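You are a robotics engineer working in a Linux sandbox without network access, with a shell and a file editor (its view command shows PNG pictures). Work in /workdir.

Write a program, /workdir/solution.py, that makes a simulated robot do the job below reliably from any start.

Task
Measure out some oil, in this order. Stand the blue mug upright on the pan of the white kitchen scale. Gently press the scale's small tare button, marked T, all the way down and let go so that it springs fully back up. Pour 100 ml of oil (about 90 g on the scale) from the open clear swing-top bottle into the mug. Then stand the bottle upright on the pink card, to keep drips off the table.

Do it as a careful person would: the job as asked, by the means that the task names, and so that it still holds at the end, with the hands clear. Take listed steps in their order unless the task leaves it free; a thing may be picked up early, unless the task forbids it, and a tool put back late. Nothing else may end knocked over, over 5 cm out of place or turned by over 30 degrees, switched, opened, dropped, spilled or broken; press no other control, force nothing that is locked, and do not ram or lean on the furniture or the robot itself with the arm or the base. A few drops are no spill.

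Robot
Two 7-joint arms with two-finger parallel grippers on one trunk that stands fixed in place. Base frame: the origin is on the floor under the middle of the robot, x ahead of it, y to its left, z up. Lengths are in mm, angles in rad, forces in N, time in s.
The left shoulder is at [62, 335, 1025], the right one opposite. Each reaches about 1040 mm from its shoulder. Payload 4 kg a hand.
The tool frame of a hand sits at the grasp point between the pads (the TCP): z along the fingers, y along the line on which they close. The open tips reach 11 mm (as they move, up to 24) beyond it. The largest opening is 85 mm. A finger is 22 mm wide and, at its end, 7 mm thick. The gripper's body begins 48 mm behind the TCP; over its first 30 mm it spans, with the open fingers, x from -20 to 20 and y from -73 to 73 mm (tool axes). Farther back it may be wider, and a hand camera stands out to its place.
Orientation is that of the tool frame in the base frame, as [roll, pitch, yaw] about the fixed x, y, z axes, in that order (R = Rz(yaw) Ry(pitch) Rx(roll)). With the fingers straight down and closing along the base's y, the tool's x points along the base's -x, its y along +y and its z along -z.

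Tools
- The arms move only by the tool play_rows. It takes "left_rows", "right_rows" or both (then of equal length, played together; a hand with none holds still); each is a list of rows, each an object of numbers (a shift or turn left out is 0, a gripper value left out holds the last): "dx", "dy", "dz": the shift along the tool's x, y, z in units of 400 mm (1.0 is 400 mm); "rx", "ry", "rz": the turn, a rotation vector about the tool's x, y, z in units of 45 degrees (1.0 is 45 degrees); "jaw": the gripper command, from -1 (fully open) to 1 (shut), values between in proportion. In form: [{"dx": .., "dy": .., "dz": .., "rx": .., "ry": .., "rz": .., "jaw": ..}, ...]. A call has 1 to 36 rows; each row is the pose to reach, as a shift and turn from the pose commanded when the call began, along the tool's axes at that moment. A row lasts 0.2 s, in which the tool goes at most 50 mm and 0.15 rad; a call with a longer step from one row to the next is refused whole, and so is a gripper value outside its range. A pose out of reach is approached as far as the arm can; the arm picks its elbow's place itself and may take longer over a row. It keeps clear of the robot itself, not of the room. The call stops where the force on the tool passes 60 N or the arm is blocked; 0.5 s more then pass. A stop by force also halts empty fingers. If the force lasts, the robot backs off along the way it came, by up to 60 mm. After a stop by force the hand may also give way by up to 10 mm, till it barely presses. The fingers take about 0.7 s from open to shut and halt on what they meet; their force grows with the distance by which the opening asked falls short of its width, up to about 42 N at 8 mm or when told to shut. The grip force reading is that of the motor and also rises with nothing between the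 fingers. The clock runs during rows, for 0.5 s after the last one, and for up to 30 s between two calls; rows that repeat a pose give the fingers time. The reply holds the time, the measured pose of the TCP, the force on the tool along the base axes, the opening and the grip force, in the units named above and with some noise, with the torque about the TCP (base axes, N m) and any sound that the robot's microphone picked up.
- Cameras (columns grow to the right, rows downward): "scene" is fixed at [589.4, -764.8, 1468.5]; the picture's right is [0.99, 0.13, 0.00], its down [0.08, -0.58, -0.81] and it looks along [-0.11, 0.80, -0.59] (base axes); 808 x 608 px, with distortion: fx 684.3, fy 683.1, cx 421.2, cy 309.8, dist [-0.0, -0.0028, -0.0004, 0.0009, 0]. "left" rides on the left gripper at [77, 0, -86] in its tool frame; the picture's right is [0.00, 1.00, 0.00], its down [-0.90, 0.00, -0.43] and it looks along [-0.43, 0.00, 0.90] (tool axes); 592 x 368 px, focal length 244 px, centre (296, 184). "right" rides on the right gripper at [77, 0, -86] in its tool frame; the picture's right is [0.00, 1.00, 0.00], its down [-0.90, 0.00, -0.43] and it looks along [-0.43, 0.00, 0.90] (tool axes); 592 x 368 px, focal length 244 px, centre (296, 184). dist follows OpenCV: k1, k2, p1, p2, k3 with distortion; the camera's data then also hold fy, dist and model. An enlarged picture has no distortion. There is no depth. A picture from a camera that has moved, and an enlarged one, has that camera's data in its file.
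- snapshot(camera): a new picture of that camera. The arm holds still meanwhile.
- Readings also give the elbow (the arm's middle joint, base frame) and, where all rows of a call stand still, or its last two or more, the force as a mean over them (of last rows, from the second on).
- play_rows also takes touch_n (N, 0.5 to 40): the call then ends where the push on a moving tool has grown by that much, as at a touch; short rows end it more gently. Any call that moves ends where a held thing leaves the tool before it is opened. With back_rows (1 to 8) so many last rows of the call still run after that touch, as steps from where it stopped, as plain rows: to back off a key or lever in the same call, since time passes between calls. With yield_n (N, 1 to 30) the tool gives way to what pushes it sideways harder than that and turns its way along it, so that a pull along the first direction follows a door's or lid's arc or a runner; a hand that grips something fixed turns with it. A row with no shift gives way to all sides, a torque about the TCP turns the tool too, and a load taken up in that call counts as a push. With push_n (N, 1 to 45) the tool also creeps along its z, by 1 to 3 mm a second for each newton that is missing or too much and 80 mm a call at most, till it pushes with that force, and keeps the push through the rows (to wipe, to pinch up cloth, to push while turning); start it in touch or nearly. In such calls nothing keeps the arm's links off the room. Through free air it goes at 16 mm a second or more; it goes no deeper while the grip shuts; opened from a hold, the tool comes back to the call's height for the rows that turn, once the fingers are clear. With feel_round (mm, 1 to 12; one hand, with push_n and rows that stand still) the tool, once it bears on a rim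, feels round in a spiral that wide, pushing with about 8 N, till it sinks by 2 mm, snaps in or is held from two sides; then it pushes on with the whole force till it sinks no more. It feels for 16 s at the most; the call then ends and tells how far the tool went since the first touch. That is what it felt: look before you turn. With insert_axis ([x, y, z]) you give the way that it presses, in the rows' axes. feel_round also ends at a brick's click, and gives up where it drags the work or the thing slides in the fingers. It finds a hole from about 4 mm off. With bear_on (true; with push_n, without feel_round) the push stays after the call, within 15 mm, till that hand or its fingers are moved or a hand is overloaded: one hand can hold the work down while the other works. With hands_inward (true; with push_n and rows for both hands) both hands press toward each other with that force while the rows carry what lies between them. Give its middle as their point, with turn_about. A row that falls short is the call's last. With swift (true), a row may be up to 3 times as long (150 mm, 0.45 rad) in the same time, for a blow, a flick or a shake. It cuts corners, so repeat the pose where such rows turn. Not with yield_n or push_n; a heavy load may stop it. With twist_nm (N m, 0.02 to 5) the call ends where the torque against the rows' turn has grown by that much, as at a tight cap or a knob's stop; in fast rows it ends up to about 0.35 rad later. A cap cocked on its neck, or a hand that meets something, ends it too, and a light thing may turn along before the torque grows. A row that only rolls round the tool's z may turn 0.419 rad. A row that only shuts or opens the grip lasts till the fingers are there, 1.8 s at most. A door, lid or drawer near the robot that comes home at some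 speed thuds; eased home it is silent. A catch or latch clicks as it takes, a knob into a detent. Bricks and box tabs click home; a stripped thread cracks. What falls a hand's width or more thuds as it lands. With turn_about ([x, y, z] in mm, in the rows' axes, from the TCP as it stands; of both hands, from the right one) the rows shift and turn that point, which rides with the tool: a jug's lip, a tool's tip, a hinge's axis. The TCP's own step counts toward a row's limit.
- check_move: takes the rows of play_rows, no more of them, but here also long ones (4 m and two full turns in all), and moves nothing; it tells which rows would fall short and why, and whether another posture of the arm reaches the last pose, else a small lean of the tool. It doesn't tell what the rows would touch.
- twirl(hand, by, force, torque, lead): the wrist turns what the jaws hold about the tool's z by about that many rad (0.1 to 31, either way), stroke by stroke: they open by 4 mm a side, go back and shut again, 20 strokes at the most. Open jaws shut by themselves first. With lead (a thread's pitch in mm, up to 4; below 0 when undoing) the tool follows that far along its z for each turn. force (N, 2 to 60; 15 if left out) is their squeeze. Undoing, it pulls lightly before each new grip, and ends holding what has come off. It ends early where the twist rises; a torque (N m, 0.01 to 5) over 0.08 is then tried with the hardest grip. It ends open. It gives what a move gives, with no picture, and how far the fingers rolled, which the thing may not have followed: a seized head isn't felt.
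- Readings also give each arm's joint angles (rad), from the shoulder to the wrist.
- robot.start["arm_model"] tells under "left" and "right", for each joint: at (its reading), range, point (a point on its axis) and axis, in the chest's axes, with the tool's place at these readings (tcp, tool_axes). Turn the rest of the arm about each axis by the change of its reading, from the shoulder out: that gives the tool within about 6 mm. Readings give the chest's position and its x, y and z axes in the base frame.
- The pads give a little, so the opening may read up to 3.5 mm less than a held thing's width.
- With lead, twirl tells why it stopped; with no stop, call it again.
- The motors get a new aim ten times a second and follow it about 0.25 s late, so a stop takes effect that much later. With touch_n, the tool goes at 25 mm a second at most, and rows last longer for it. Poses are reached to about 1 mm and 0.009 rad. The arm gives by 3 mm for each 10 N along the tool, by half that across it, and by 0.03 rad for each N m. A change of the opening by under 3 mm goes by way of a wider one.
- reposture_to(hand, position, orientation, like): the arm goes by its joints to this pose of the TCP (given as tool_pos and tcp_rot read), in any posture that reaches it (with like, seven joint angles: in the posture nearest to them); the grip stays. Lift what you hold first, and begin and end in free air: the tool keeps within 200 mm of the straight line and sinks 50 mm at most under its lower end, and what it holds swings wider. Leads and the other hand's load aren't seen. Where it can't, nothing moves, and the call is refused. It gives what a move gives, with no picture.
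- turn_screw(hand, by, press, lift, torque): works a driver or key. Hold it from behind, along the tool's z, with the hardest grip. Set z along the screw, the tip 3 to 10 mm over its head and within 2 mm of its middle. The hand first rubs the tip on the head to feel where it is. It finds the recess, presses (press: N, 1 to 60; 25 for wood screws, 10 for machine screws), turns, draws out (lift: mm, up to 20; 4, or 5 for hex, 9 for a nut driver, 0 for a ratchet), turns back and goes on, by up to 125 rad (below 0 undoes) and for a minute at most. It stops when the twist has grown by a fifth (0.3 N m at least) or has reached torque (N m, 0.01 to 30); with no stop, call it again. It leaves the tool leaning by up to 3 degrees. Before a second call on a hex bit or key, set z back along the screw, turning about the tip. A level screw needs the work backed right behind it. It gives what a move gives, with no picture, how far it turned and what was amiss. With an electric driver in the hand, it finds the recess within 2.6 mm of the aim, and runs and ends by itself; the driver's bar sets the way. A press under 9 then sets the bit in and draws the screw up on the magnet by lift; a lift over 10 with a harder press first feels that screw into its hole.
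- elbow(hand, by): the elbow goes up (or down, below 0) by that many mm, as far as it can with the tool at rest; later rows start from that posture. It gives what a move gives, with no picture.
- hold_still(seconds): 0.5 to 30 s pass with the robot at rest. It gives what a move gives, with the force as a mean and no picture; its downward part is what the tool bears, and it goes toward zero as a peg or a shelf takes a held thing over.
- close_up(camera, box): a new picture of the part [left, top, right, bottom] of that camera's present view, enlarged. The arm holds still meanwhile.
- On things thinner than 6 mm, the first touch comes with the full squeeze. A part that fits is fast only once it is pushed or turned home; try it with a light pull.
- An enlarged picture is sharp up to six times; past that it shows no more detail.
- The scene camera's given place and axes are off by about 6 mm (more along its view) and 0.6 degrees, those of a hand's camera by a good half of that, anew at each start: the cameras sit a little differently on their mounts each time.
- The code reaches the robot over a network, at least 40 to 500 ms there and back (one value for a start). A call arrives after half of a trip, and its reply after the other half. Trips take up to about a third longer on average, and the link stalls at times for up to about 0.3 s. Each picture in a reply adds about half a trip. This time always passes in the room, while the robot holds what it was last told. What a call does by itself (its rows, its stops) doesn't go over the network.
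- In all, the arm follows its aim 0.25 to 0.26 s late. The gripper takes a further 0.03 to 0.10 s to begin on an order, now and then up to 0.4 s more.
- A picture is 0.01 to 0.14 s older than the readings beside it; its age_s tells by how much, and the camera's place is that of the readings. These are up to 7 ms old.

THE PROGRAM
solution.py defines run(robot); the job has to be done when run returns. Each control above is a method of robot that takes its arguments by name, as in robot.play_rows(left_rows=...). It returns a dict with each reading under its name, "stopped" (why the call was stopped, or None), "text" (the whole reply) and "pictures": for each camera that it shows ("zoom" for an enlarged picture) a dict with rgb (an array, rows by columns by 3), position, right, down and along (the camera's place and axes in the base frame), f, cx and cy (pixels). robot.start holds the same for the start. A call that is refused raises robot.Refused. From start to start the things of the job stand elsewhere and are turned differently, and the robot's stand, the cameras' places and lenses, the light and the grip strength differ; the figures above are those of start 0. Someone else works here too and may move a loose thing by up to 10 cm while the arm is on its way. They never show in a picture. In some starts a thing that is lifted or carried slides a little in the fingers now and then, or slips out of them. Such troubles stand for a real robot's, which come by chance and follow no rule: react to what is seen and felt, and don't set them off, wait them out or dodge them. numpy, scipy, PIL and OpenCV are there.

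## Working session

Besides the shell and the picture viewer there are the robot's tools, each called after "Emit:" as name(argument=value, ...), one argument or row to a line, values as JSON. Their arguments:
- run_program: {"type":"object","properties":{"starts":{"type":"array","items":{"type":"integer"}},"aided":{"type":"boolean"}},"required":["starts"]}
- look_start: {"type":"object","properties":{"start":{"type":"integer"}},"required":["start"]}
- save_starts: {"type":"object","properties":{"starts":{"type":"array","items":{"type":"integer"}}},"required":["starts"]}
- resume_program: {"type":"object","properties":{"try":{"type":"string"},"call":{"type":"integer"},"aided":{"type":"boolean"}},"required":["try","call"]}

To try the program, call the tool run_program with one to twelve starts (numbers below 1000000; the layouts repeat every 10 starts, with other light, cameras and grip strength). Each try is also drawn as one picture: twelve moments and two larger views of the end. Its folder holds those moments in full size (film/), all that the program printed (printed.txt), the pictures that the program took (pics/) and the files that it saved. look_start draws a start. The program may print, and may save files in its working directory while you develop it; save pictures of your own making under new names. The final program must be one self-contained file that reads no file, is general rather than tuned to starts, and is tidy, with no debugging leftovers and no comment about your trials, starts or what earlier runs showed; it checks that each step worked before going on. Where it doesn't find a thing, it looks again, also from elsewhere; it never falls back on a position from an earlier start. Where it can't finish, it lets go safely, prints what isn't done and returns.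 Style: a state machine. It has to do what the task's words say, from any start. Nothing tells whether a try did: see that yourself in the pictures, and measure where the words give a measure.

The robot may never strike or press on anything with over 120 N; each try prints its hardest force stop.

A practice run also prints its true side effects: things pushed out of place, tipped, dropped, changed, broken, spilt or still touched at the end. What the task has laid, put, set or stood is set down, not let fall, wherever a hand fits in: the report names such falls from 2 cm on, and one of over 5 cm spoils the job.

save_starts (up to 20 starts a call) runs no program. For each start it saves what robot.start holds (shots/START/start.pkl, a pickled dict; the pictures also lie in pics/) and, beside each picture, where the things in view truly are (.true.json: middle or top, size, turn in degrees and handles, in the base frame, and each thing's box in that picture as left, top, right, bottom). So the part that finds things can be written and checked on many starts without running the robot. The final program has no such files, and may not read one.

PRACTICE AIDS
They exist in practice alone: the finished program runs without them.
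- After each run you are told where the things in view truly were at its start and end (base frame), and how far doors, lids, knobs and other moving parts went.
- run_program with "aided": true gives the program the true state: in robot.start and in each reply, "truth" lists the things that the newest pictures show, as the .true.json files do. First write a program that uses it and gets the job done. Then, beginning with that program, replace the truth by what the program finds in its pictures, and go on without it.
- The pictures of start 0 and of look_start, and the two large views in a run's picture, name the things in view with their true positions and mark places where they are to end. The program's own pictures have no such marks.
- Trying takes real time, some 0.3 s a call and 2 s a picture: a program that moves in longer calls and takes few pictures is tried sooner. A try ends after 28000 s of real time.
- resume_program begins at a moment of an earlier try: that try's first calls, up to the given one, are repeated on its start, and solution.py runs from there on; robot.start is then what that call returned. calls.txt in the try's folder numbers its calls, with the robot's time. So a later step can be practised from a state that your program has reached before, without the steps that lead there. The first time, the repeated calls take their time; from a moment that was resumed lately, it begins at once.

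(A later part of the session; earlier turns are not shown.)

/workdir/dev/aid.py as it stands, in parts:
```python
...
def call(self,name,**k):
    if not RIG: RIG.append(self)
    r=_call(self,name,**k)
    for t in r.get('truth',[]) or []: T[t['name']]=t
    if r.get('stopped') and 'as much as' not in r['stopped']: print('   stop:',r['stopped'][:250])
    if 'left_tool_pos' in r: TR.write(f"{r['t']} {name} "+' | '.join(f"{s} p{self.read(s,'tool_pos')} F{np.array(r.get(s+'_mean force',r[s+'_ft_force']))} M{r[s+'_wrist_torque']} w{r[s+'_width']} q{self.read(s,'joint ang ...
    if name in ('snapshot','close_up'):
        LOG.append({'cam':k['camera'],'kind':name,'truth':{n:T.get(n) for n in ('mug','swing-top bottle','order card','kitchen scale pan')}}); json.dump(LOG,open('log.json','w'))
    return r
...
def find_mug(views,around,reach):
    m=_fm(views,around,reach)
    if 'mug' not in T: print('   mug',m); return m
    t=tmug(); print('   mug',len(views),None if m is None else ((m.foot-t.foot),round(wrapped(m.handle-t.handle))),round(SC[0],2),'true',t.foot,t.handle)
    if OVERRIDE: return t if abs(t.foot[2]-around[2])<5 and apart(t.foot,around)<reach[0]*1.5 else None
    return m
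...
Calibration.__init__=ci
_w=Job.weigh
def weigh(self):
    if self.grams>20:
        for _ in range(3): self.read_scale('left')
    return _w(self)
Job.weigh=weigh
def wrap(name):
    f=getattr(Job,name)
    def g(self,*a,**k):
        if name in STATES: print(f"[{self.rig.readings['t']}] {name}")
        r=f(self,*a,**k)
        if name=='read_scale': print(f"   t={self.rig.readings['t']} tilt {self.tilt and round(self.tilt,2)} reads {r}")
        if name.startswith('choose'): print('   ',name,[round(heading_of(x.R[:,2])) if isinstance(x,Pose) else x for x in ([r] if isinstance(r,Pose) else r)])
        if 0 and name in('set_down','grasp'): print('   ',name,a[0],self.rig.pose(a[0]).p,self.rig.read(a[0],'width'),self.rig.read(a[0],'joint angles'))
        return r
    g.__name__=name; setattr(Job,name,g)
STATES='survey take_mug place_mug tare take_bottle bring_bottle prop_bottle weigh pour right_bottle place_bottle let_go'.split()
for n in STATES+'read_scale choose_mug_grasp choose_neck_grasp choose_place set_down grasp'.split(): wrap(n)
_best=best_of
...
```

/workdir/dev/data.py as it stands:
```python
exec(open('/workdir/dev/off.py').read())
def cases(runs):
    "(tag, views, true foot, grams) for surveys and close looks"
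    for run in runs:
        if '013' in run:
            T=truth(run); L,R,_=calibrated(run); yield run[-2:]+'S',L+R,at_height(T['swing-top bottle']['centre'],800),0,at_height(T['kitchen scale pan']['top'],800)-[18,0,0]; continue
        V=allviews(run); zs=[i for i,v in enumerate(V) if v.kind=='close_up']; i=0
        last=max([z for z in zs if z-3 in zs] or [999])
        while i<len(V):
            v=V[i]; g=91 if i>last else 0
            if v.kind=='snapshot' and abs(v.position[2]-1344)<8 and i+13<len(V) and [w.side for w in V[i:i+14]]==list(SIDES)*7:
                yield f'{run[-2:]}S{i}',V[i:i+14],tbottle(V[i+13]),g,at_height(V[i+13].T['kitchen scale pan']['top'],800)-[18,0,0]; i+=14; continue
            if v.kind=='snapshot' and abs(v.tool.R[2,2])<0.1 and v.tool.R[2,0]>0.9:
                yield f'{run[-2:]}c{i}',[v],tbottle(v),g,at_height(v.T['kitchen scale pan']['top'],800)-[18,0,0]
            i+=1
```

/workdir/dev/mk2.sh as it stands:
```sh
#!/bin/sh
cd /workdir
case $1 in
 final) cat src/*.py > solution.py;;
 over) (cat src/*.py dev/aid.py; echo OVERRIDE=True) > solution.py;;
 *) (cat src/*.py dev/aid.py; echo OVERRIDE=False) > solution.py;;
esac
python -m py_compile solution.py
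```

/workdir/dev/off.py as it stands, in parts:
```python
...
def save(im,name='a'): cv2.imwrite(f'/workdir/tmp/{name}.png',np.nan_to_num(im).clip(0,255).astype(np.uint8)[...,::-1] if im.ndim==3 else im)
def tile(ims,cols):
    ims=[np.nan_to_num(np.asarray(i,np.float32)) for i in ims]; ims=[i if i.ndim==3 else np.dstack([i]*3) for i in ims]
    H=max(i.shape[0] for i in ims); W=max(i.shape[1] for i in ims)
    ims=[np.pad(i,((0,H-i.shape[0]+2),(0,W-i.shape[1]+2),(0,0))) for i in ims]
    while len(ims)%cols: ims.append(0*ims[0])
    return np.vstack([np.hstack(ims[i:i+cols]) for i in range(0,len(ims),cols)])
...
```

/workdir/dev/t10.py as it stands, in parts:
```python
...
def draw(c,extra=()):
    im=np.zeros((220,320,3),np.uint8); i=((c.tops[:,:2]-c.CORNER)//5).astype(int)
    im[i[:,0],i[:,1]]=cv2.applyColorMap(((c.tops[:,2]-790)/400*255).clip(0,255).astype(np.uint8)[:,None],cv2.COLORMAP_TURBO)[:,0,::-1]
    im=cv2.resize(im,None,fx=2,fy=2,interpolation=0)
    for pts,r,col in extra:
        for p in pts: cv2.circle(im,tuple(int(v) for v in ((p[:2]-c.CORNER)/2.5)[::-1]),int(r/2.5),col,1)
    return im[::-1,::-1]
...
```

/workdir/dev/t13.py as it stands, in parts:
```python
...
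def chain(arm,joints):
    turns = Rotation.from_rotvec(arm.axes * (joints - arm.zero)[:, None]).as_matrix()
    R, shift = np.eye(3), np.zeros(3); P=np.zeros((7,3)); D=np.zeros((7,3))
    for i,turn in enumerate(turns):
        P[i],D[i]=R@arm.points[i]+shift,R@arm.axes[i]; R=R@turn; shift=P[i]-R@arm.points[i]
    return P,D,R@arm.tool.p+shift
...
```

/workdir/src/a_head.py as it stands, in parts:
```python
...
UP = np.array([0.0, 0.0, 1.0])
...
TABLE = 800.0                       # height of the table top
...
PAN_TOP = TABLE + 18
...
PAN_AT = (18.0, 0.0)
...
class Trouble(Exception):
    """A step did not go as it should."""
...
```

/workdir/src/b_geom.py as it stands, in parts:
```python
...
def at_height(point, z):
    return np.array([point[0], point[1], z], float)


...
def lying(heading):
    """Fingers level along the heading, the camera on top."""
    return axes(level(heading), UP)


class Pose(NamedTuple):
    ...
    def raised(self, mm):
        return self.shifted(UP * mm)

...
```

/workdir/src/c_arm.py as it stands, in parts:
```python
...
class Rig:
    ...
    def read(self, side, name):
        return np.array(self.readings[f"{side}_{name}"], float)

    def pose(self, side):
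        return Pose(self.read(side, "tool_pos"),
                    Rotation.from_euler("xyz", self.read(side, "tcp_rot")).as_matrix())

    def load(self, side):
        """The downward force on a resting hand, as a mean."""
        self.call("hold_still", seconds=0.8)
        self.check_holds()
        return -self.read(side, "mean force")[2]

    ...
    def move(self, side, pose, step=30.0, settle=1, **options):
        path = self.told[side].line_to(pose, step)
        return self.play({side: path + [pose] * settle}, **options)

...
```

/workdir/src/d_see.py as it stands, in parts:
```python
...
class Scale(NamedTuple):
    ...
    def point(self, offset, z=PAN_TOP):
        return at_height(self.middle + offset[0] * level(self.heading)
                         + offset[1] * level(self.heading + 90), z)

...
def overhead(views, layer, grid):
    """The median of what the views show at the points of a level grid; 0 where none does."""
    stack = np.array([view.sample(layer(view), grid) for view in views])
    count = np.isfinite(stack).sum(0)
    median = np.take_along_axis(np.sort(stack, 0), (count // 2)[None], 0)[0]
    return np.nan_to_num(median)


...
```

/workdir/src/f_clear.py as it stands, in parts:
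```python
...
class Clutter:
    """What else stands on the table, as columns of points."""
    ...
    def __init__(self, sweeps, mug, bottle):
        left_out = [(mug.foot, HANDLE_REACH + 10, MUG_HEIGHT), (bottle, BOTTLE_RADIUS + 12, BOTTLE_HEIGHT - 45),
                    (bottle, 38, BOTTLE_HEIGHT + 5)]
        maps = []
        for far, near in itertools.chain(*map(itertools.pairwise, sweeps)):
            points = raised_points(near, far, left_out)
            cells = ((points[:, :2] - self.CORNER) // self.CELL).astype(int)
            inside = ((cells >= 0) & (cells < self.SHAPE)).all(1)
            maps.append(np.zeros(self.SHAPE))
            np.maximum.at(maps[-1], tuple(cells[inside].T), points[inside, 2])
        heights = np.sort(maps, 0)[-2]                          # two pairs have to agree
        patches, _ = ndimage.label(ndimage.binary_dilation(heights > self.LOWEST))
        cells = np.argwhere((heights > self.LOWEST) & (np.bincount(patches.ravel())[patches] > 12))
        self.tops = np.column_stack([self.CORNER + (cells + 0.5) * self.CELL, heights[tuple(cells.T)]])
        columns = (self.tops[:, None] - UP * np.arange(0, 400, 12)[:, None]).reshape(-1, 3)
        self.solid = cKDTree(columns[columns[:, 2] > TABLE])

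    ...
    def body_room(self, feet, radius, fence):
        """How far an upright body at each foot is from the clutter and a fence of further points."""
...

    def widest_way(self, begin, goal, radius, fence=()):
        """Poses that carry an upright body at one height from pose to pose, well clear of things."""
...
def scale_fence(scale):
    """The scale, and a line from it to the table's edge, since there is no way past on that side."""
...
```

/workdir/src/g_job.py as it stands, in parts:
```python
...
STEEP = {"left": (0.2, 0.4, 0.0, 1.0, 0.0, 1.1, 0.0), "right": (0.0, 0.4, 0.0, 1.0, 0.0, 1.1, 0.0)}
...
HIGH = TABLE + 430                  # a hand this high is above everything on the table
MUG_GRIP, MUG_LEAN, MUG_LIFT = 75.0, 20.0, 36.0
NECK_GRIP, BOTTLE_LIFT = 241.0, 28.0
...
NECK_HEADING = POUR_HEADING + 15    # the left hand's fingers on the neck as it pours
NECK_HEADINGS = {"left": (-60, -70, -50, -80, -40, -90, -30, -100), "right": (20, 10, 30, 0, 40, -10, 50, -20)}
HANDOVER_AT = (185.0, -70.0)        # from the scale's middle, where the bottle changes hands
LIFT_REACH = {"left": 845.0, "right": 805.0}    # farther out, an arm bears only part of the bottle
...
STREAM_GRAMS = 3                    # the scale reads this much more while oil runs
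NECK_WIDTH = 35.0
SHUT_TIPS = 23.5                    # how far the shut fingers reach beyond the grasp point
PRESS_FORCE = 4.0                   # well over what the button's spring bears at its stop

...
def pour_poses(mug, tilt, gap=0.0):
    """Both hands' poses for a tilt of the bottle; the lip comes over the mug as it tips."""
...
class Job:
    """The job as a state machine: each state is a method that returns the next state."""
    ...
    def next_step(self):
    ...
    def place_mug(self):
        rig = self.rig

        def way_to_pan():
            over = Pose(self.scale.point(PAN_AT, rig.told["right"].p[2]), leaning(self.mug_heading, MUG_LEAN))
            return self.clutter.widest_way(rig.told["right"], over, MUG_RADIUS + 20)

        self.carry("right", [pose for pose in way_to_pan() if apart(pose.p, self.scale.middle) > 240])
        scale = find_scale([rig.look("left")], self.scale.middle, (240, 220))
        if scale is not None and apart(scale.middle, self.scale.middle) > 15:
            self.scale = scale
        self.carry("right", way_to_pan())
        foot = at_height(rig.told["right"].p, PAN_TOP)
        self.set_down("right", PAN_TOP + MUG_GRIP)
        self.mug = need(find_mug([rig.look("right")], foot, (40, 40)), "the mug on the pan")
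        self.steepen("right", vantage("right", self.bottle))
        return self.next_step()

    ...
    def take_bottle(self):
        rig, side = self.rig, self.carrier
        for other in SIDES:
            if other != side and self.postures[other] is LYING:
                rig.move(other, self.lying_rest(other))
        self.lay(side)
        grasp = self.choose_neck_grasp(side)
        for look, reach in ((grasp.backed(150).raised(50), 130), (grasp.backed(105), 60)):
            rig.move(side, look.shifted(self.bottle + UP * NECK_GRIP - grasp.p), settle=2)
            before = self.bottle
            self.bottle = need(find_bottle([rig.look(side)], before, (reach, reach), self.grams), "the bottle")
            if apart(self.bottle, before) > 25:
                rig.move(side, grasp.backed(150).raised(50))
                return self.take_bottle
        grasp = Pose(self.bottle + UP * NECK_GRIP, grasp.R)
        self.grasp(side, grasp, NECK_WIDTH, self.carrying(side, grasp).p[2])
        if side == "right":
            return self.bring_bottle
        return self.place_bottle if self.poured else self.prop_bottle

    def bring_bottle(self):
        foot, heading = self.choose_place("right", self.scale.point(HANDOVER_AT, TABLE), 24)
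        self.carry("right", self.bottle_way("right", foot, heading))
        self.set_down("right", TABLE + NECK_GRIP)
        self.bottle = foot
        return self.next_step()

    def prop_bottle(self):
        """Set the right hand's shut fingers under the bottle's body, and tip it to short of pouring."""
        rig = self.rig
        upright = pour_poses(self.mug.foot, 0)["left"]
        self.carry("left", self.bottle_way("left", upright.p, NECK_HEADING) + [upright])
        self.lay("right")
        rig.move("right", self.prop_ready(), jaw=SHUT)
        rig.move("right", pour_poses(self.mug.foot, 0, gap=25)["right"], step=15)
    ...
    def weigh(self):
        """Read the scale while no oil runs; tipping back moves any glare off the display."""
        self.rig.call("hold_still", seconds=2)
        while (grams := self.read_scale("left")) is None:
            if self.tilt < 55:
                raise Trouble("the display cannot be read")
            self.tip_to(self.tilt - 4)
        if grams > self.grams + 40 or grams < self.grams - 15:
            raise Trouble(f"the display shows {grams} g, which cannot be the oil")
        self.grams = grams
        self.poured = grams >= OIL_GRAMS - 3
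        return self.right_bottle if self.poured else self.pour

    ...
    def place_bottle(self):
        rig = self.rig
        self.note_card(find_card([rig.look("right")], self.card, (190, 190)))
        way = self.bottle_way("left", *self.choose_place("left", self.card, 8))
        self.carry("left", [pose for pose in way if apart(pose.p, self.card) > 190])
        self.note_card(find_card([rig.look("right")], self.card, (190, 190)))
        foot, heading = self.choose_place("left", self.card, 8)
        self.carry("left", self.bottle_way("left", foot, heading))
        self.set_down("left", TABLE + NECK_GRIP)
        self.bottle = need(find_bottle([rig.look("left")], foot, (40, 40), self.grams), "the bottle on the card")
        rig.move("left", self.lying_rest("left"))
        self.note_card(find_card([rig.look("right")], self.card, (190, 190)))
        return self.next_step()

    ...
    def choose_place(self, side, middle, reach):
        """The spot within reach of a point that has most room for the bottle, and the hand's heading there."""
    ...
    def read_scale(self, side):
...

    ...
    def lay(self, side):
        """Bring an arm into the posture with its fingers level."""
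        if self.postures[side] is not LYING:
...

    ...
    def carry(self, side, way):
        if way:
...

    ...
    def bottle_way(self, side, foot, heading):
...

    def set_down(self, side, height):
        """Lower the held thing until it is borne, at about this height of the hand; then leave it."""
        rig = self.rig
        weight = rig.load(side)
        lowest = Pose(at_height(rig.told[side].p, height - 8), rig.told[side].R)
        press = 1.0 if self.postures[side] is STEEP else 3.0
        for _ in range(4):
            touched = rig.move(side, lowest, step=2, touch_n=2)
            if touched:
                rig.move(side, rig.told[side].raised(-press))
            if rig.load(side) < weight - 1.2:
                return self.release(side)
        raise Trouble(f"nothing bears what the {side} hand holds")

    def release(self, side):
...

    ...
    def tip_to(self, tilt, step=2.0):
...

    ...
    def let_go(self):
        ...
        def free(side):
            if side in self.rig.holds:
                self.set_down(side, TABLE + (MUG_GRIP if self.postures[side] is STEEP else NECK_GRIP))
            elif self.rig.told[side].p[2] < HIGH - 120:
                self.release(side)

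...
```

```bash
cd /workdir && python - <<'E'
exec(open('dev/off.py').read())
P='runs/019_start45/pics/'
ims=[cv2.imread(P+f)[...,::-1] for f in ('112_left.png','132_left.png','090_right.png','283_left.png')]
save(tile(ims,2))
E
```

```text
(no output)
```

View /workdir/tmp/a.png

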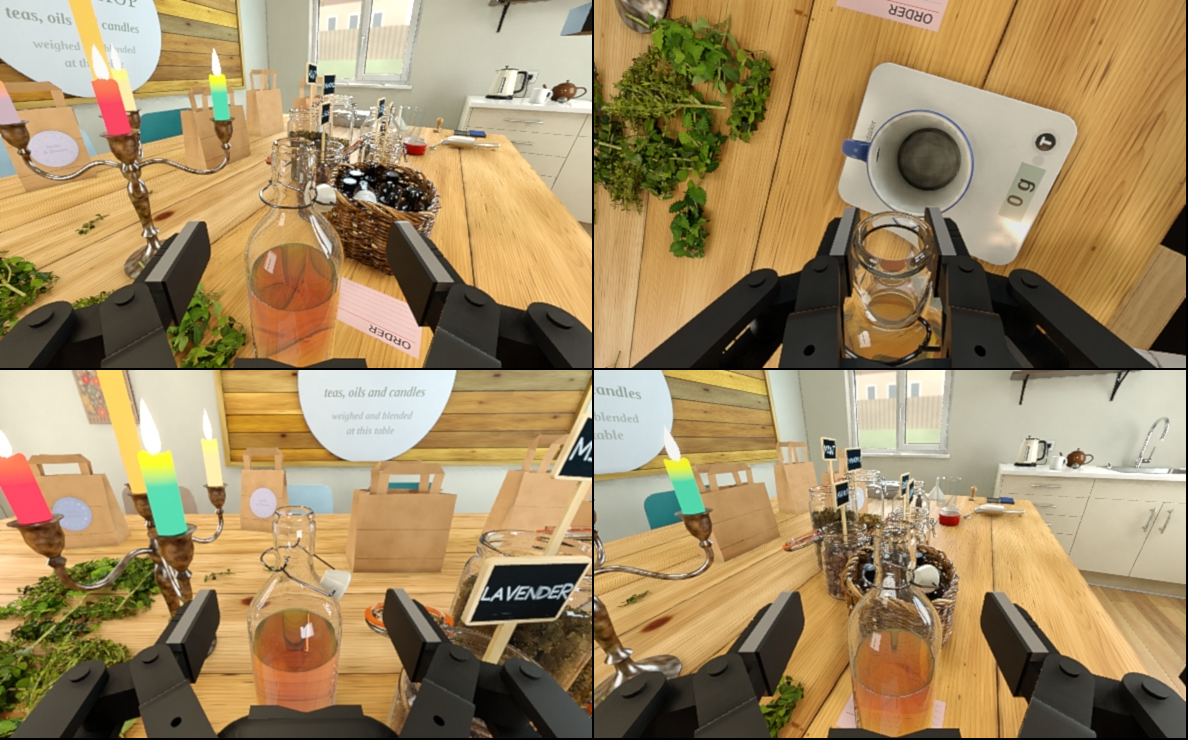

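```bash
cd /workdir && python - <<'E'
import re
def sub(f,a,b):
    s=open(f).read(); assert s.count(a)==1,(f,a,s.count(a)); open(f,'w').write(s.replace(a,b))
f='src/f_clear.py'
sub(f,'''        cells = np.argwhere((heights > self.LOWEST) & (np.bincount(patches.ravel())[patches] > 12))
        self.tops = np.column_stack([self.CORNER + (cells + 0.5) * self.CELL, heights[tuple(cells.T)]])
''','''        tall = (heights > self.LOWEST) & (np.bincount(patches.ravel())[patches] > 12)
        places = self.CORNER + (np.moveaxis(np.indices(self.SHAPE), 0, -1) + 0.5) * self.CELL
        green = overhead(itertools.chain(*sweeps), lambda view: view.green, np.insert(places, 2, TABLE + 15, -1))
        herbs = ndimage.binary_dilation(ndimage.binary_opening(green > 0.5))    # too low to show by height
        self.tops = np.dstack([places, np.maximum(heights, self.LOWEST)])[tall | herbs]
''')
f='src/g_job.py'
sub(f,'MUG_GRIP, MUG_LEAN, MUG_LIFT = 75.0, 20.0, 36.0','MUG_GRIP, MUG_LEAN, MUG_LIFT = 75.0, 20.0, 42.0')
sub(f,'HANDOVER_AT = (185.0, -70.0) ','HANDOVER_AT = (175.0, -85.0) ')
sub(f,'''    def bring_bottle(self):
        foot, heading = self.choose_place("right", self.scale.point(HANDOVER_AT, TABLE), 24)
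        self.carry("right", self.bottle_way("right", foot, heading))
        self.set_down("right", TABLE + NECK_GRIP)
        self.bottle = foot
        return self.next_step()

    def prop_bottle(self):
        """Set the right hand's shut fingers under the bottle's body, and tip it to short of pouring."""
        rig = self.rig
        upright = pour_poses(self.mug.foot, 0)["left"]
        self.carry("left", self.bottle_way("left", upright.p, NECK_HEADING) + [upright])
        self.lay("right")
''','''    def hand_over(self):
        foot, heading = self.choose_place("right", self.scale.point(HANDOVER_AT, TABLE), 24)
        self.carry("right", self.bottle_way("right", foot, heading))
        self.set_down("right")
        self.bottle = foot
        return self.next_step()

    def bring_bottle(self):
        """Carry the bottle beside the scale, and feel on the table whether it has slid in the fingers."""
        self.bottle = at_height(pour_poses(self.mug.foot, 0)["left"].p, TABLE)
        self.carry("left", self.bottle_way("left", self.bottle, NECK_HEADING))
        if self.lower("left") > MOST_SLIDE:
            self.release("left")
            return self.take_bottle
        return self.prop_bottle

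    def prop_bottle(self):
        """Set the right hand's shut fingers under the bottle's body, and tip it to short of pouring."""
        rig = self.rig
        self.lay("right")
        rig.move("left", pour_poses(self.mug.foot, 0)["left"], step=6)
''')
sub(f,'''            return self.bring_bottle
        return self.place_bottle if self.poured else self.prop_bottle''','''            return self.hand_over
        return self.place_bottle if self.poured else self.bring_bottle''')
sub(f,'''    def set_down(self, side, height):
        """Lower the held thing until it is borne, at about this height of the hand; then leave it."""
        rig = self.rig
        weight = rig.load(side)
        lowest = Pose(at_height(rig.told[side].p, height - 8), rig.told[side].R)
        press = 1.0 if self.postures[side] is STEEP else 3.0
        for _ in range(4):
            touched = rig.move(side, lowest, step=2, touch_n=2)
            if touched:
                rig.move(side, rig.told[side].raised(-press))
            if rig.load(side) < weight - 1.2:
                return self.release(side)
        raise Trouble(f"nothing bears what the {side} hand holds")
''','''    def lower(self, side, onto=TABLE):
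        """Lower the held thing until it is borne; tell how much sooner than expected that was."""
        rig = self.rig
        grip, press = (MUG_GRIP, 1.0) if self.postures[side] is STEEP else (NECK_GRIP, 3.0)
        lowest = Pose(at_height(rig.told[side].p, onto + grip - 8), rig.told[side].R)
        weight = rig.load(side)
        for _ in range(4):
            if rig.move(side, lowest, step=2, touch_n=2):
                rig.move(side, rig.told[side].raised(-press))
            if rig.load(side) < weight - 1.2:
                return rig.pose(side).p[2] - onto - grip
        raise Trouble(f"nothing bears what the {side} hand holds")

    def set_down(self, side, onto=TABLE):
        self.lower(side, onto)
        self.release(side)
''')
sub(f,'self.set_down("right", PAN_TOP + MUG_GRIP)','self.set_down("right", PAN_TOP)')
sub(f,'self.set_down("left", TABLE + NECK_GRIP)','self.set_down("left")')
sub(f,'self.set_down(side, TABLE + (MUG_GRIP if self.postures[side] is STEEP else NECK_GRIP))','self.set_down(side)')
sub(f,'NECK_WIDTH = 35.0\n','NECK_WIDTH = 35.0\nMOST_SLIDE = 5.0                    # of the neck in the fingers, for pouring\n')
sub(f,'''        """Read the scale while no oil runs; tipping back moves any glare off the display."""
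        self.rig.call("hold_still", seconds=2)
        while (grams := self.read_scale("left")) is None:
            if self.tilt < 55:
                raise Trouble("the display cannot be read")
            self.tip_to(self.tilt - 4)
''','''        """Read the scale until it is steady; tipping back moves any glare off the display."""
        before = None
        for _ in range(12):
            self.rig.call("hold_still", seconds=1.5)
            grams = self.read_scale("left")
            if grams is None:
                self.tip_to(max(self.tilt - 4, 50))
            elif before is not None and abs(grams - before) <= 1:
                break
            before = grams
        else:
            raise Trouble("the display cannot be read")
''')
f='dev/aid.py'
sub(f,"take_bottle bring_bottle prop_bottle","take_bottle hand_over bring_bottle prop_bottle")
sub(f,"choose_place set_down grasp'","choose_place set_down grasp lower'")
sub(f,"        if 0 and name in","        if name=='lower': print('    slid',round(r,1))\n        if 0 and name in")
sub(f,'''_w=Job.weigh
def weigh(self):
    if self.grams>20:
        for _ in range(3): self.read_scale('left')
    return _w(self)
Job.weigh=weigh
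''','')
sub(f,"w{r[s+'_width']} q","w{r[s+'_width']} g{r[s+'_grip_force']} q")
E
cat > dev/t28.py <<'E'
exec(open('/workdir/dev/t10.py').read().split("if __name__")[0]); exec(open('/workdir/dev/data.py').read())
out=[]
for tag,V,B,g,S in cases(sys.argv[1:]):
    if len(V)==1 or not tag.endswith(('S0','S')): continue
    L,R=(V[0::2],V[1::2]) if tag.endswith('0') else (V[:7],V[7:])
    m=find_mug(V,np.array([700,-50,800.]),(450,560)); t=time.time()
    c=Clutter([L,R],m,B); t1=time.time(); sc=Scale(at_height(S,818),0)
    st=pour_poses(sc.point(PAN_AT),0)['left'].p; H=sc.point(HANDOVER_AT,800)
    w=c.widest_way(Pose(B+UP*269,lying(10)),Pose(H+UP*269,lying(10)),48.5,scale_fence(sc))
    w2=c.widest_way(Pose(at_height(st,1069),lying(-60)),Pose(S*[1,1,0]+[120,-170,1069],lying(-70)),48.5,scale_fence(sc))
    P=np.array([p.p for p in w2])-S
    print(tag,round(t1-t,1),c.body_room(np.array([p.p for p in w]),48.5,[]).min(),c.body_room(np.array([p.p for p in w2]),48.5,[]).min(),c.body_room(H[None],48.5,[]),P[np.abs(P[:,1])<60,0])
    out.append(draw(c,[(scale_fence(sc)[0],0,(90,90,90)),([p.p for p in w],0,(255,255,255)),([p.p for p in w2],0,(255,0,255)),([B,st,H,w2[-1].p],48,(255,255,0))]))
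save(tile(out,2))
E
python dev/t28.py runs/019_start4[235] runs/013_start36
```

```text
42S0 16.5 13.761545114139274 7.687228548786749 [37.] [181.1 178.4 175.7 173.1 173.1 173.1 173.1 175.7 178.4]
43S0 3.7 10.444889515546642 7.687228548786749 [30.] [181.1 178.4 175.7 173.1 173.1 173.1 173.1 173.1 173.1 175.7]
45S0 4.7 10.257978181690355 9.054322166106616 [33.1] [181.1 178.4 175.7 173.1 173.1 173.1 173.1 173.1 173.1 175.7]
36S 4.0 19.12847855091161 4.0594901040715285 [38.2] [181.1 178.4 175.7 173.1 173.1 175.7 178.4 181.1]
```

View /workdir/tmp/a.png

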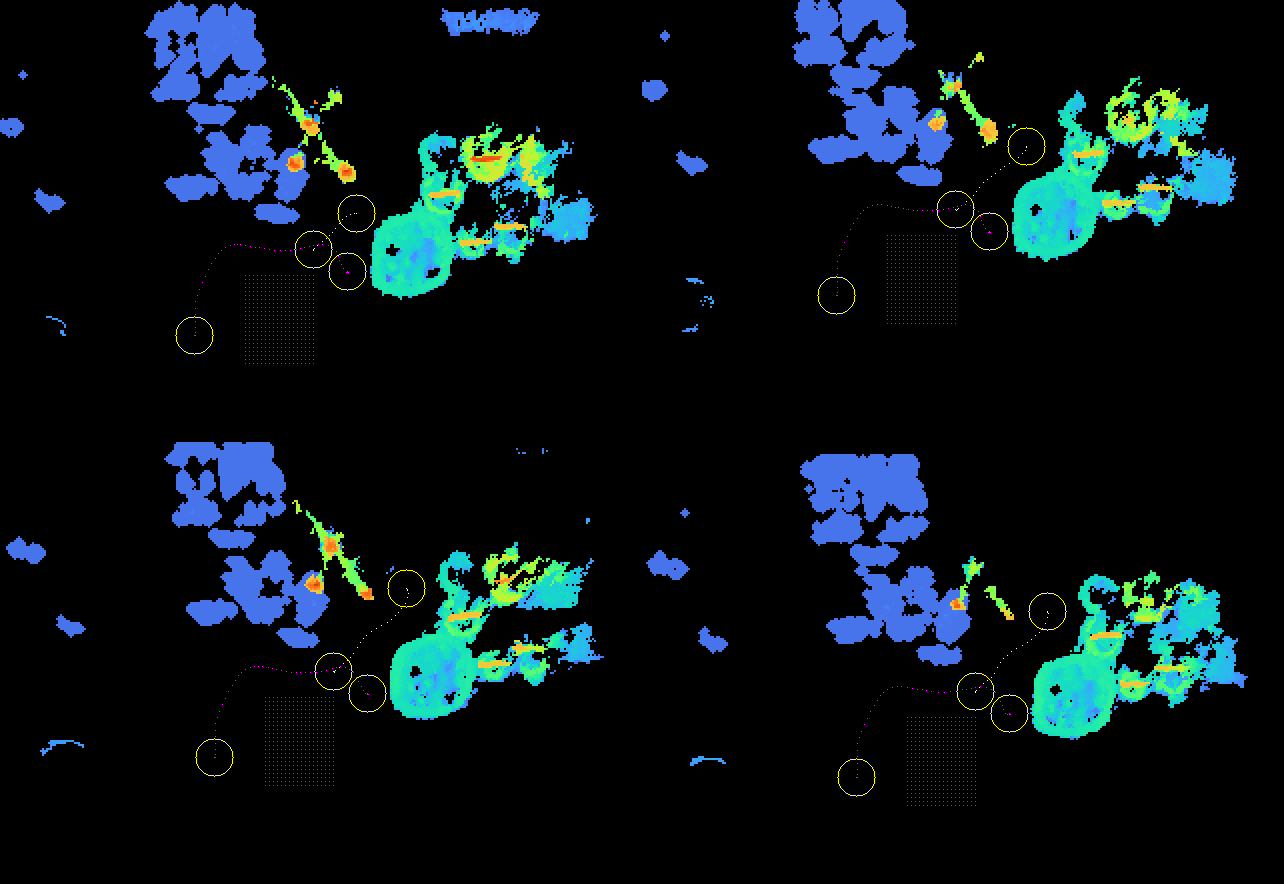

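```bash
cd /workdir && dev/mk2.sh own
```

```text
(no output)
```

Emit:
run_program(
  starts=[50,51,54,56,57,58],
  aided=true,
)

```text
start 50: the program ran to its end; ended at 377 s after 241 calls; force stops 0; side effects: none; picture: runs/020_start50/film.png
truly, at the start (base frame, mm): mug middle [422.0, -268.0, 847.0], turned 123.0 degrees; kitchen scale pan top [618.0, 100.0, 818.0], turned -90.0 degrees; kitchen scale tare button middle [514.0, 45.0, 819.0], slid to -0.0 (shut 0.0, open 2.0); swing-top bottle middle [809.0, -47.0, 930.0], turned 7.0 degrees; order card middle [572.0, -176.0, 800.0], turned -26.0 degrees; bottle stopper middle [782.0, -20.0, 996.0], turned to 115.0 degrees (shut 0.0, open 115.0); kitchen scale middle [600.0, 100.0, 809.0], turned -90.0 degrees; wire lever middle [824.0, -62.0, 1017.0], turned to 0.1 degrees (shut 34.0, open 0.0); dropper cap middle [733.0, -177.0, 875.0], turned -134.0 degrees; dropper cap middle [705.0, -203.0, 875.0], turned -117.0 degrees; bottle cap middle [707.0, -245.0, 913.0], turned 3.0 degrees; bottle cap middle [769.0, -179.0, 878.0], turned -42.0 degrees; dropper bottle middle [733.0, -177.0, 853.0], turned -134.0 degrees; oil bottle middle [782.0, -202.0, 904.0], turned -161.0 degrees; dropper cap middle [745.0, -220.0, 875.0], turned 73.0 degrees; dropper bottle middle [705.0, -203.0, 853.0], turned -117.0 degrees
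truly, at the end (base frame, mm): mug middle [623.0, 80.0, 865.0], turned -75.0 degrees; kitchen scale tare button middle [514.0, 45.0, 819.0], slid to -0.0 (shut 0.0, open 2.0); swing-top bottle middle [570.0, -181.0, 930.0], turned -3.0 degrees; order card middle [572.0, -176.0, 800.0], turned -26.0 degrees; bottle stopper middle [548.0, -150.0, 996.0], turned to 115.0 degrees (shut 0.0, open 115.0); wire lever middle [582.0, -198.0, 1017.0], turned to 2.0 degrees (shut 34.0, open 0.0); candle snuffer middle [548.0, 530.0, 818.0], turned 2.0 degrees; stone mortar middle [540.0, 680.0, 838.0], turned -90.0 degrees
truly, parts that move: kitchen scale tare button slides from 0 (shut) to 2 (open) mm: -0 at the start, -0 to 2 on the way, -0 at the end; bottle stopper turns from 0 (shut) to 115 (open) degrees: 115 at the start, 115 to 115 on the way, 115 at the end; wire lever turns from 34 (shut) to 0 (open) degrees: 0.1 at the start, 0.1 to 2 on the way, 2 at the end; tool drawer slides from 0 (shut) to 310 (open) mm: 0 at the start, 0 to 0 on the way, 0 at the end
Done: 92 g of oil are in the mug, and the bottle stands on the card.

start 51: the program ran to its end; ended at 436 s after 231 calls; force stops 0; side effects: none; picture: runs/020_start51/film.png
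truly, at the start (base frame, mm): mug middle [459.0, -182.0, 847.0], turned 114.0 degrees; kitchen scale pan top [568.0, 150.0, 818.0], turned -90.0 degrees; kitchen scale tare button middle [464.0, 95.0, 819.0], slid to -0.0 (shut 0.0, open 2.0); swing-top bottle middle [893.0, -123.0, 930.0], turned 15.0 degrees; order card middle [601.0, -9.0, 800.0], turned 15.0 degrees; kitchen scale middle [550.0, 150.0, 809.0], turned -90.0 degrees; bottle cap middle [657.0, -195.0, 913.0], turned 3.0 degrees; dropper cap middle [655.0, -153.0, 875.0], turned -117.0 degrees
truly, at the end (base frame, mm): mug middle [570.0, 131.0, 865.0], turned -78.0 degrees; kitchen scale tare button middle [464.0, 95.0, 819.0], slid to -0.0 (shut 0.0, open 2.0); swing-top bottle middle [595.0, -9.0, 930.0], turned 32.0 degrees; order card middle [601.0, -9.0, 800.0], turned 15.0 degrees; bottle stopper middle [559.0, 4.0, 996.0], turned to 115.0 degrees (shut 0.0, open 115.0); wire lever middle [614.0, -16.0, 1017.0], turned to 2.3 degrees (shut 34.0, open 0.0); bottle cap middle [657.0, -195.0, 913.0], turned 3.0 degrees; dropper cap middle [655.0, -153.0, 875.0], turned -117.0 degrees
truly, parts that move: kitchen scale tare button slides from 0 (shut) to 2 (open) mm: -0 at the start, -0 to 2 on the way, -0 at the end; bottle stopper turns from 0 (shut) to 115 (open) degrees: 115 at the start, 115 to 115 on the way, 115 at the end; wire lever turns from 34 (shut) to 0 (open) degrees: 0.1 at the start, 0.1 to 2.3 on the way, 2.3 at the end; lavender jar clasp turns from 184 (shut) to 9 (open) degrees: 9 at the start, 9 to 9 on the way, 9 at the end; tool drawer slides from 0 (shut) to 310 (open) mm: 0 at the start, 0 to 0 on the way, 0 at the end; lavender jar lid turns from 0 (shut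) to 200 (open) degrees: 200 at the start, 200 to 200 on the way, 200 at the end
Done: 97 g of oil are in the mug, and the bottle stands on the card.

start 54: the program ran to its end; ended at 364 s after 257 calls; force stops 0; side effects: none; picture: runs/020_start54/film.png
truly, at the start (base frame, mm): mug middle [379.0, -83.0, 847.0], turned 45.0 degrees; kitchen scale pan top [568.0, 100.0, 818.0], turned -90.0 degrees; kitchen scale tare button middle [464.0, 45.0, 819.0], slid to -0.0 (shut 0.0, open 2.0); swing-top bottle middle [824.0, -70.0, 930.0], turned -97.0 degrees; order card middle [670.0, -70.0, 800.0], turned 0.0 degrees; bottle cap middle [657.0, -245.0, 913.0], turned 3.0 degrees; dropper cap middle [655.0, -203.0, 875.0], turned -117.0 degrees; dropper cap middle [683.0, -177.0, 875.0], turned -134.0 degrees; dropper cap middle [695.0, -220.0, 875.0], turned 73.0 degrees; oil bottle middle [657.0, -245.0, 863.0], turned 3.0 degrees; dropper bottle middle [655.0, -203.0, 853.0], turned -117.0 degrees; bottle cap middle [697.0, -259.0, 894.0], turned 108.0 degrees; bottle cap middle [703.0, -301.0, 913.0], turned 162.0 degrees; oil bottle middle [732.0, -202.0, 904.0], turned -161.0 degrees; dropper bottle middle [683.0, -177.0, 853.0], turned -134.0 degrees; bottle cap middle [719.0, -179.0, 878.0], turned -42.0 degrees
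truly, at the end (base frame, mm): mug middle [581.0, 87.0, 865.0], turned -39.0 degrees; kitchen scale tare button middle [464.0, 45.0, 819.0], slid to -0.0 (shut 0.0, open 2.0); swing-top bottle middle [670.0, -64.0, 930.0], turned -122.0 degrees; order card middle [670.0, -70.0, 800.0], turned 0.0 degrees; wire lever middle [650.0, -66.0, 1017.0], turned to 2.2 degrees (shut 34.0, open 0.0); bottle stopper middle [708.0, -59.0, 996.0], turned to 115.0 degrees (shut 0.0, open 115.0); bottle cap middle [657.0, -245.0, 913.0], turned 3.0 degrees; dropper cap middle [655.0, -203.0, 875.0], turned -117.0 degrees; dropper cap middle [683.0, -177.0, 875.0], turned -134.0 degrees; dropper cap middle [695.0, -220.0, 875.0], turned 73.0 degrees; bottle cap middle [703.0, -301.0, 913.0], turned 162.0 degrees; bottle cap middle [697.0, -259.0, 894.0], turned 108.0 degrees; oil bottle middle [732.0, -202.0, 904.0], turned -161.0 degrees; oil bottle middle [657.0, -245.0, 863.0], turned 3.0 degrees; dropper bottle middle [655.0, -203.0, 853.0], turned -117.0 degrees
truly, parts that move: kitchen scale tare button slides from 0 (shut) to 2 (open) mm: -0 at the start, -0 to 2 on the way, -0 at the end; wire lever turns from 34 (shut) to 0 (open) degrees: 0.1 at the start, 0.1 to 2.2 on the way, 2.2 at the end; bottle stopper turns from 0 (shut) to 115 (open) degrees: 115 at the start, 115 to 115 on the way, 115 at the end; tool drawer slides from 0 (shut) to 310 (open) mm: 0 at the start, 0 to 0 on the way, 0 at the end
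Done: 91 g of oil are in the mug, and the bottle stands on the card.

start 56: the program ran to its end; ended at 514 s after 315 calls; force stops 0; side effects: none; picture: runs/020_start56/film.png
truly, at the start (base frame, mm): mug middle [362.0, -213.0, 847.0], turned -66.0 degrees; kitchen scale pan top [518.0, 50.0, 818.0], turned -90.0 degrees; kitchen scale tare button middle [414.0, -5.0, 819.0], slid to -0.0 (shut 0.0, open 2.0); swing-top bottle middle [876.0, -213.0, 930.0], turned -167.0 degrees; order card middle [476.0, -152.0, 800.0], turned -93.0 degrees; kitchen scale middle [500.0, 50.0, 809.0], turned -90.0 degrees; bottle cap middle [607.0, -295.0, 913.0], turned 3.0 degrees; dropper cap middle [605.0, -253.0, 875.0], turned -117.0 degrees; dropper cap middle [633.0, -228.0, 875.0], turned -134.0 degrees; dropper cap middle [645.0, -270.0, 875.0], turned 73.0 degrees; bottle cap middle [653.0, -351.0, 913.0], turned 162.0 degrees; bottle cap middle [647.0, -309.0, 894.0], turned 108.0 degrees; oil bottle middle [607.0, -295.0, 863.0], turned 3.0 degrees; dropper bottle middle [605.0, -253.0, 853.0], turned -117.0 degrees; oil bottle middle [682.0, -253.0, 904.0], turned -161.0 degrees; bottle cap middle [669.0, -230.0, 878.0], turned -42.0 degrees
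truly, at the end (base frame, mm): mug middle [533.0, 46.0, 865.0], turned -7.0 degrees; kitchen scale tare button middle [414.0, -5.0, 819.0], slid to -0.0 (shut 0.0, open 2.0); swing-top bottle middle [472.0, -154.0, 930.0], turned 141.0 degrees; order card middle [476.0, -152.0, 800.0], turned -93.0 degrees; wire lever middle [472.0, -133.0, 1016.0], turned to 4.4 degrees (shut 34.0, open 0.0); bottle stopper middle [471.0, -192.0, 996.0], turned to 115.0 degrees (shut 0.0, open 115.0); candle snuffer middle [448.0, 480.0, 818.0], turned 2.0 degrees; stone mortar middle [440.0, 630.0, 838.0], turned -90.0 degrees
truly, parts that move: kitchen scale tare button slides from 0 (shut) to 2 (open) mm: -0 at the start, -0 to 2 on the way, -0 at the end; wire lever turns from 34 (shut) to 0 (open) degrees: 0.1 at the start, 0.1 to 4.4 on the way, 4.4 at the end; bottle stopper turns from 0 (shut) to 115 (open) degrees: 115 at the start, 113.7 to 115 on the way, 115 at the end; lavender jar clasp turns from 184 (shut) to 9 (open) degrees: 9 at the start, 9 to 9 on the way, 9 at the end; tool drawer slides from 0 (shut) to 310 (open) mm: 0 at the start, 0 to 0 on the way, 0 at the end; lavender jar lid turns from 0 (shut) to 200 (open) degrees: 200 at the start, 200 to 200 on the way, 200 at the end
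   stop: stopped in row 11 (left hand): the held thing left the tool; the commanded pose is now the measured one
Trouble in bring_bottle: what the left hand held has slipped out of it
Done: 96 g of oil are in the mug, and the bottle stands on the card.

start 57: the program ran to its end; ended at 410 s after 238 calls; force stops 0; side effects: none; picture: runs/020_start57/film.png
truly, at the start (base frame, mm): mug middle [466.0, -382.0, 847.0], turned -14.0 degrees; kitchen scale pan top [568.0, 50.0, 818.0], turned -90.0 degrees; kitchen scale tare button middle [464.0, -5.0, 819.0], slid to -0.0 (shut 0.0, open 2.0); swing-top bottle middle [822.0, -116.0, 930.0], turned -10.0 degrees; order card middle [514.0, -213.0, 800.0], turned 51.0 degrees; kitchen scale middle [550.0, 50.0, 809.0], turned -90.0 degrees; bottle stopper middle [804.0, -83.0, 996.0], turned to 115.0 degrees (shut 0.0, open 115.0); wire lever middle [832.0, -135.0, 1017.0], turned to 0.1 degrees (shut 34.0, open 0.0); bottle cap middle [657.0, -295.0, 913.0], turned 3.0 degrees; dropper cap middle [655.0, -253.0, 875.0], turned -117.0 degrees; dropper cap middle [683.0, -228.0, 875.0], turned -134.0 degrees; bottle cap middle [719.0, -230.0, 878.0], turned -42.0 degrees; oil bottle middle [732.0, -253.0, 904.0], turned -161.0 degrees; dropper cap middle [695.0, -270.0, 875.0], turned 73.0 degrees; candle middle [923.0, -119.0, 1067.0], turned -90.0 degrees; bottle cap middle [703.0, -351.0, 913.0], turned 162.0 degrees
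truly, at the end (base frame, mm): mug middle [586.0, 55.0, 865.0], turned 20.0 degrees; kitchen scale pan top [568.0, 50.0, 818.0], turned -90.0 degrees; kitchen scale tare button middle [464.0, -5.0, 819.0], slid to -0.0 (shut 0.0, open 2.0); swing-top bottle middle [518.0, -216.0, 930.0], turned -54.0 degrees; order card middle [514.0, -213.0, 800.0], turned 51.0 degrees; wire lever middle [513.0, -236.0, 1017.0], turned to 1.8 degrees (shut 34.0, open 0.0); bottle stopper middle [529.0, -179.0, 996.0], turned to 115.0 degrees (shut 0.0, open 115.0); candle snuffer middle [498.0, 480.0, 818.0], turned 2.0 degrees; stone mortar middle [490.0, 630.0, 838.0], turned -90.0 degrees
truly, parts that move: kitchen scale tare button slides from 0 (shut) to 2 (open) mm: -0 at the start, -0 to 2 on the way, -0 at the end; bottle stopper turns from 0 (shut) to 115 (open) degrees: 115 at the start, 115 to 115 on the way, 115 at the end; wire lever turns from 34 (shut) to 0 (open) degrees: 0.1 at the start, 0.1 to 1.8 on the way, 1.8 at the end; tool drawer slides from 0 (shut) to 310 (open) mm: 0 at the start, 0 to 0 on the way, 0 at the end
Done: 96 g of oil are in the mug, and the bottle stands on the card.

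start 58: the program ran to its end; ended at 439 s after 232 calls; force stops 0; side effects: none; picture: runs/020_start58/film.png
truly, at the start (base frame, mm): mug middle [441.0, -280.0, 847.0], turned 1.0 degrees; kitchen scale pan top [568.0, 100.0, 818.0], turned -90.0 degrees; kitchen scale tare button middle [464.0, 45.0, 819.0], slid to -0.0 (shut 0.0, open 2.0); swing-top bottle middle [923.0, -166.0, 930.0], turned -45.0 degrees; order card middle [528.0, -70.0, 800.0], turned 146.0 degrees; kitchen scale middle [550.0, 100.0, 809.0], turned -90.0 degrees; dropper cap middle [683.0, -178.0, 875.0], turned -134.0 degrees; dropper cap middle [655.0, -203.0, 875.0], turned -117.0 degrees
truly, at the end (base frame, mm): mug middle [588.0, 96.0, 865.0], turned -6.0 degrees; kitchen scale tare button middle [464.0, 45.0, 819.0], slid to -0.0 (shut 0.0, open 2.0); swing-top bottle middle [527.0, -70.0, 930.0], turned -55.0 degrees; order card middle [528.0, -70.0, 800.0], turned 146.0 degrees; wire lever middle [521.0, -90.0, 1017.0], turned to 1.9 degrees (shut 34.0, open 0.0); bottle stopper middle [538.0, -33.0, 996.0], turned to 115.0 degrees (shut 0.0, open 115.0); candle snuffer middle [498.0, 530.0, 818.0], turned 2.0 degrees
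truly, parts that move: kitchen scale tare button slides from 0 (shut) to 2 (open) mm: -0 at the start, -0 to 2 on the way, -0 at the end; bottle stopper turns from 0 (shut) to 115 (open) degrees: 115 at the start, 115 to 115 on the way, 115 at the end; wire lever turns from 34 (shut) to 0 (open) degrees: 0.1 at the start, 0.1 to 1.9 on the way, 1.9 at the end; tool drawer slides from 0 (shut) to 310 (open) mm: 0 at the start, 0 to 0 on the way, 0 at the end; lavender jar clasp turns from 184 (shut) to 9 (open) degrees: 9 at the start, 9 to 9 on the way, 9 at the end; lavender jar lid turns from 0 (shut) to 200 (open) degrees: 200 at the start, 200 to 200 on the way, 200 at the end
Done: 91 g of oil are in the mug, and the bottle stands on the card.
```

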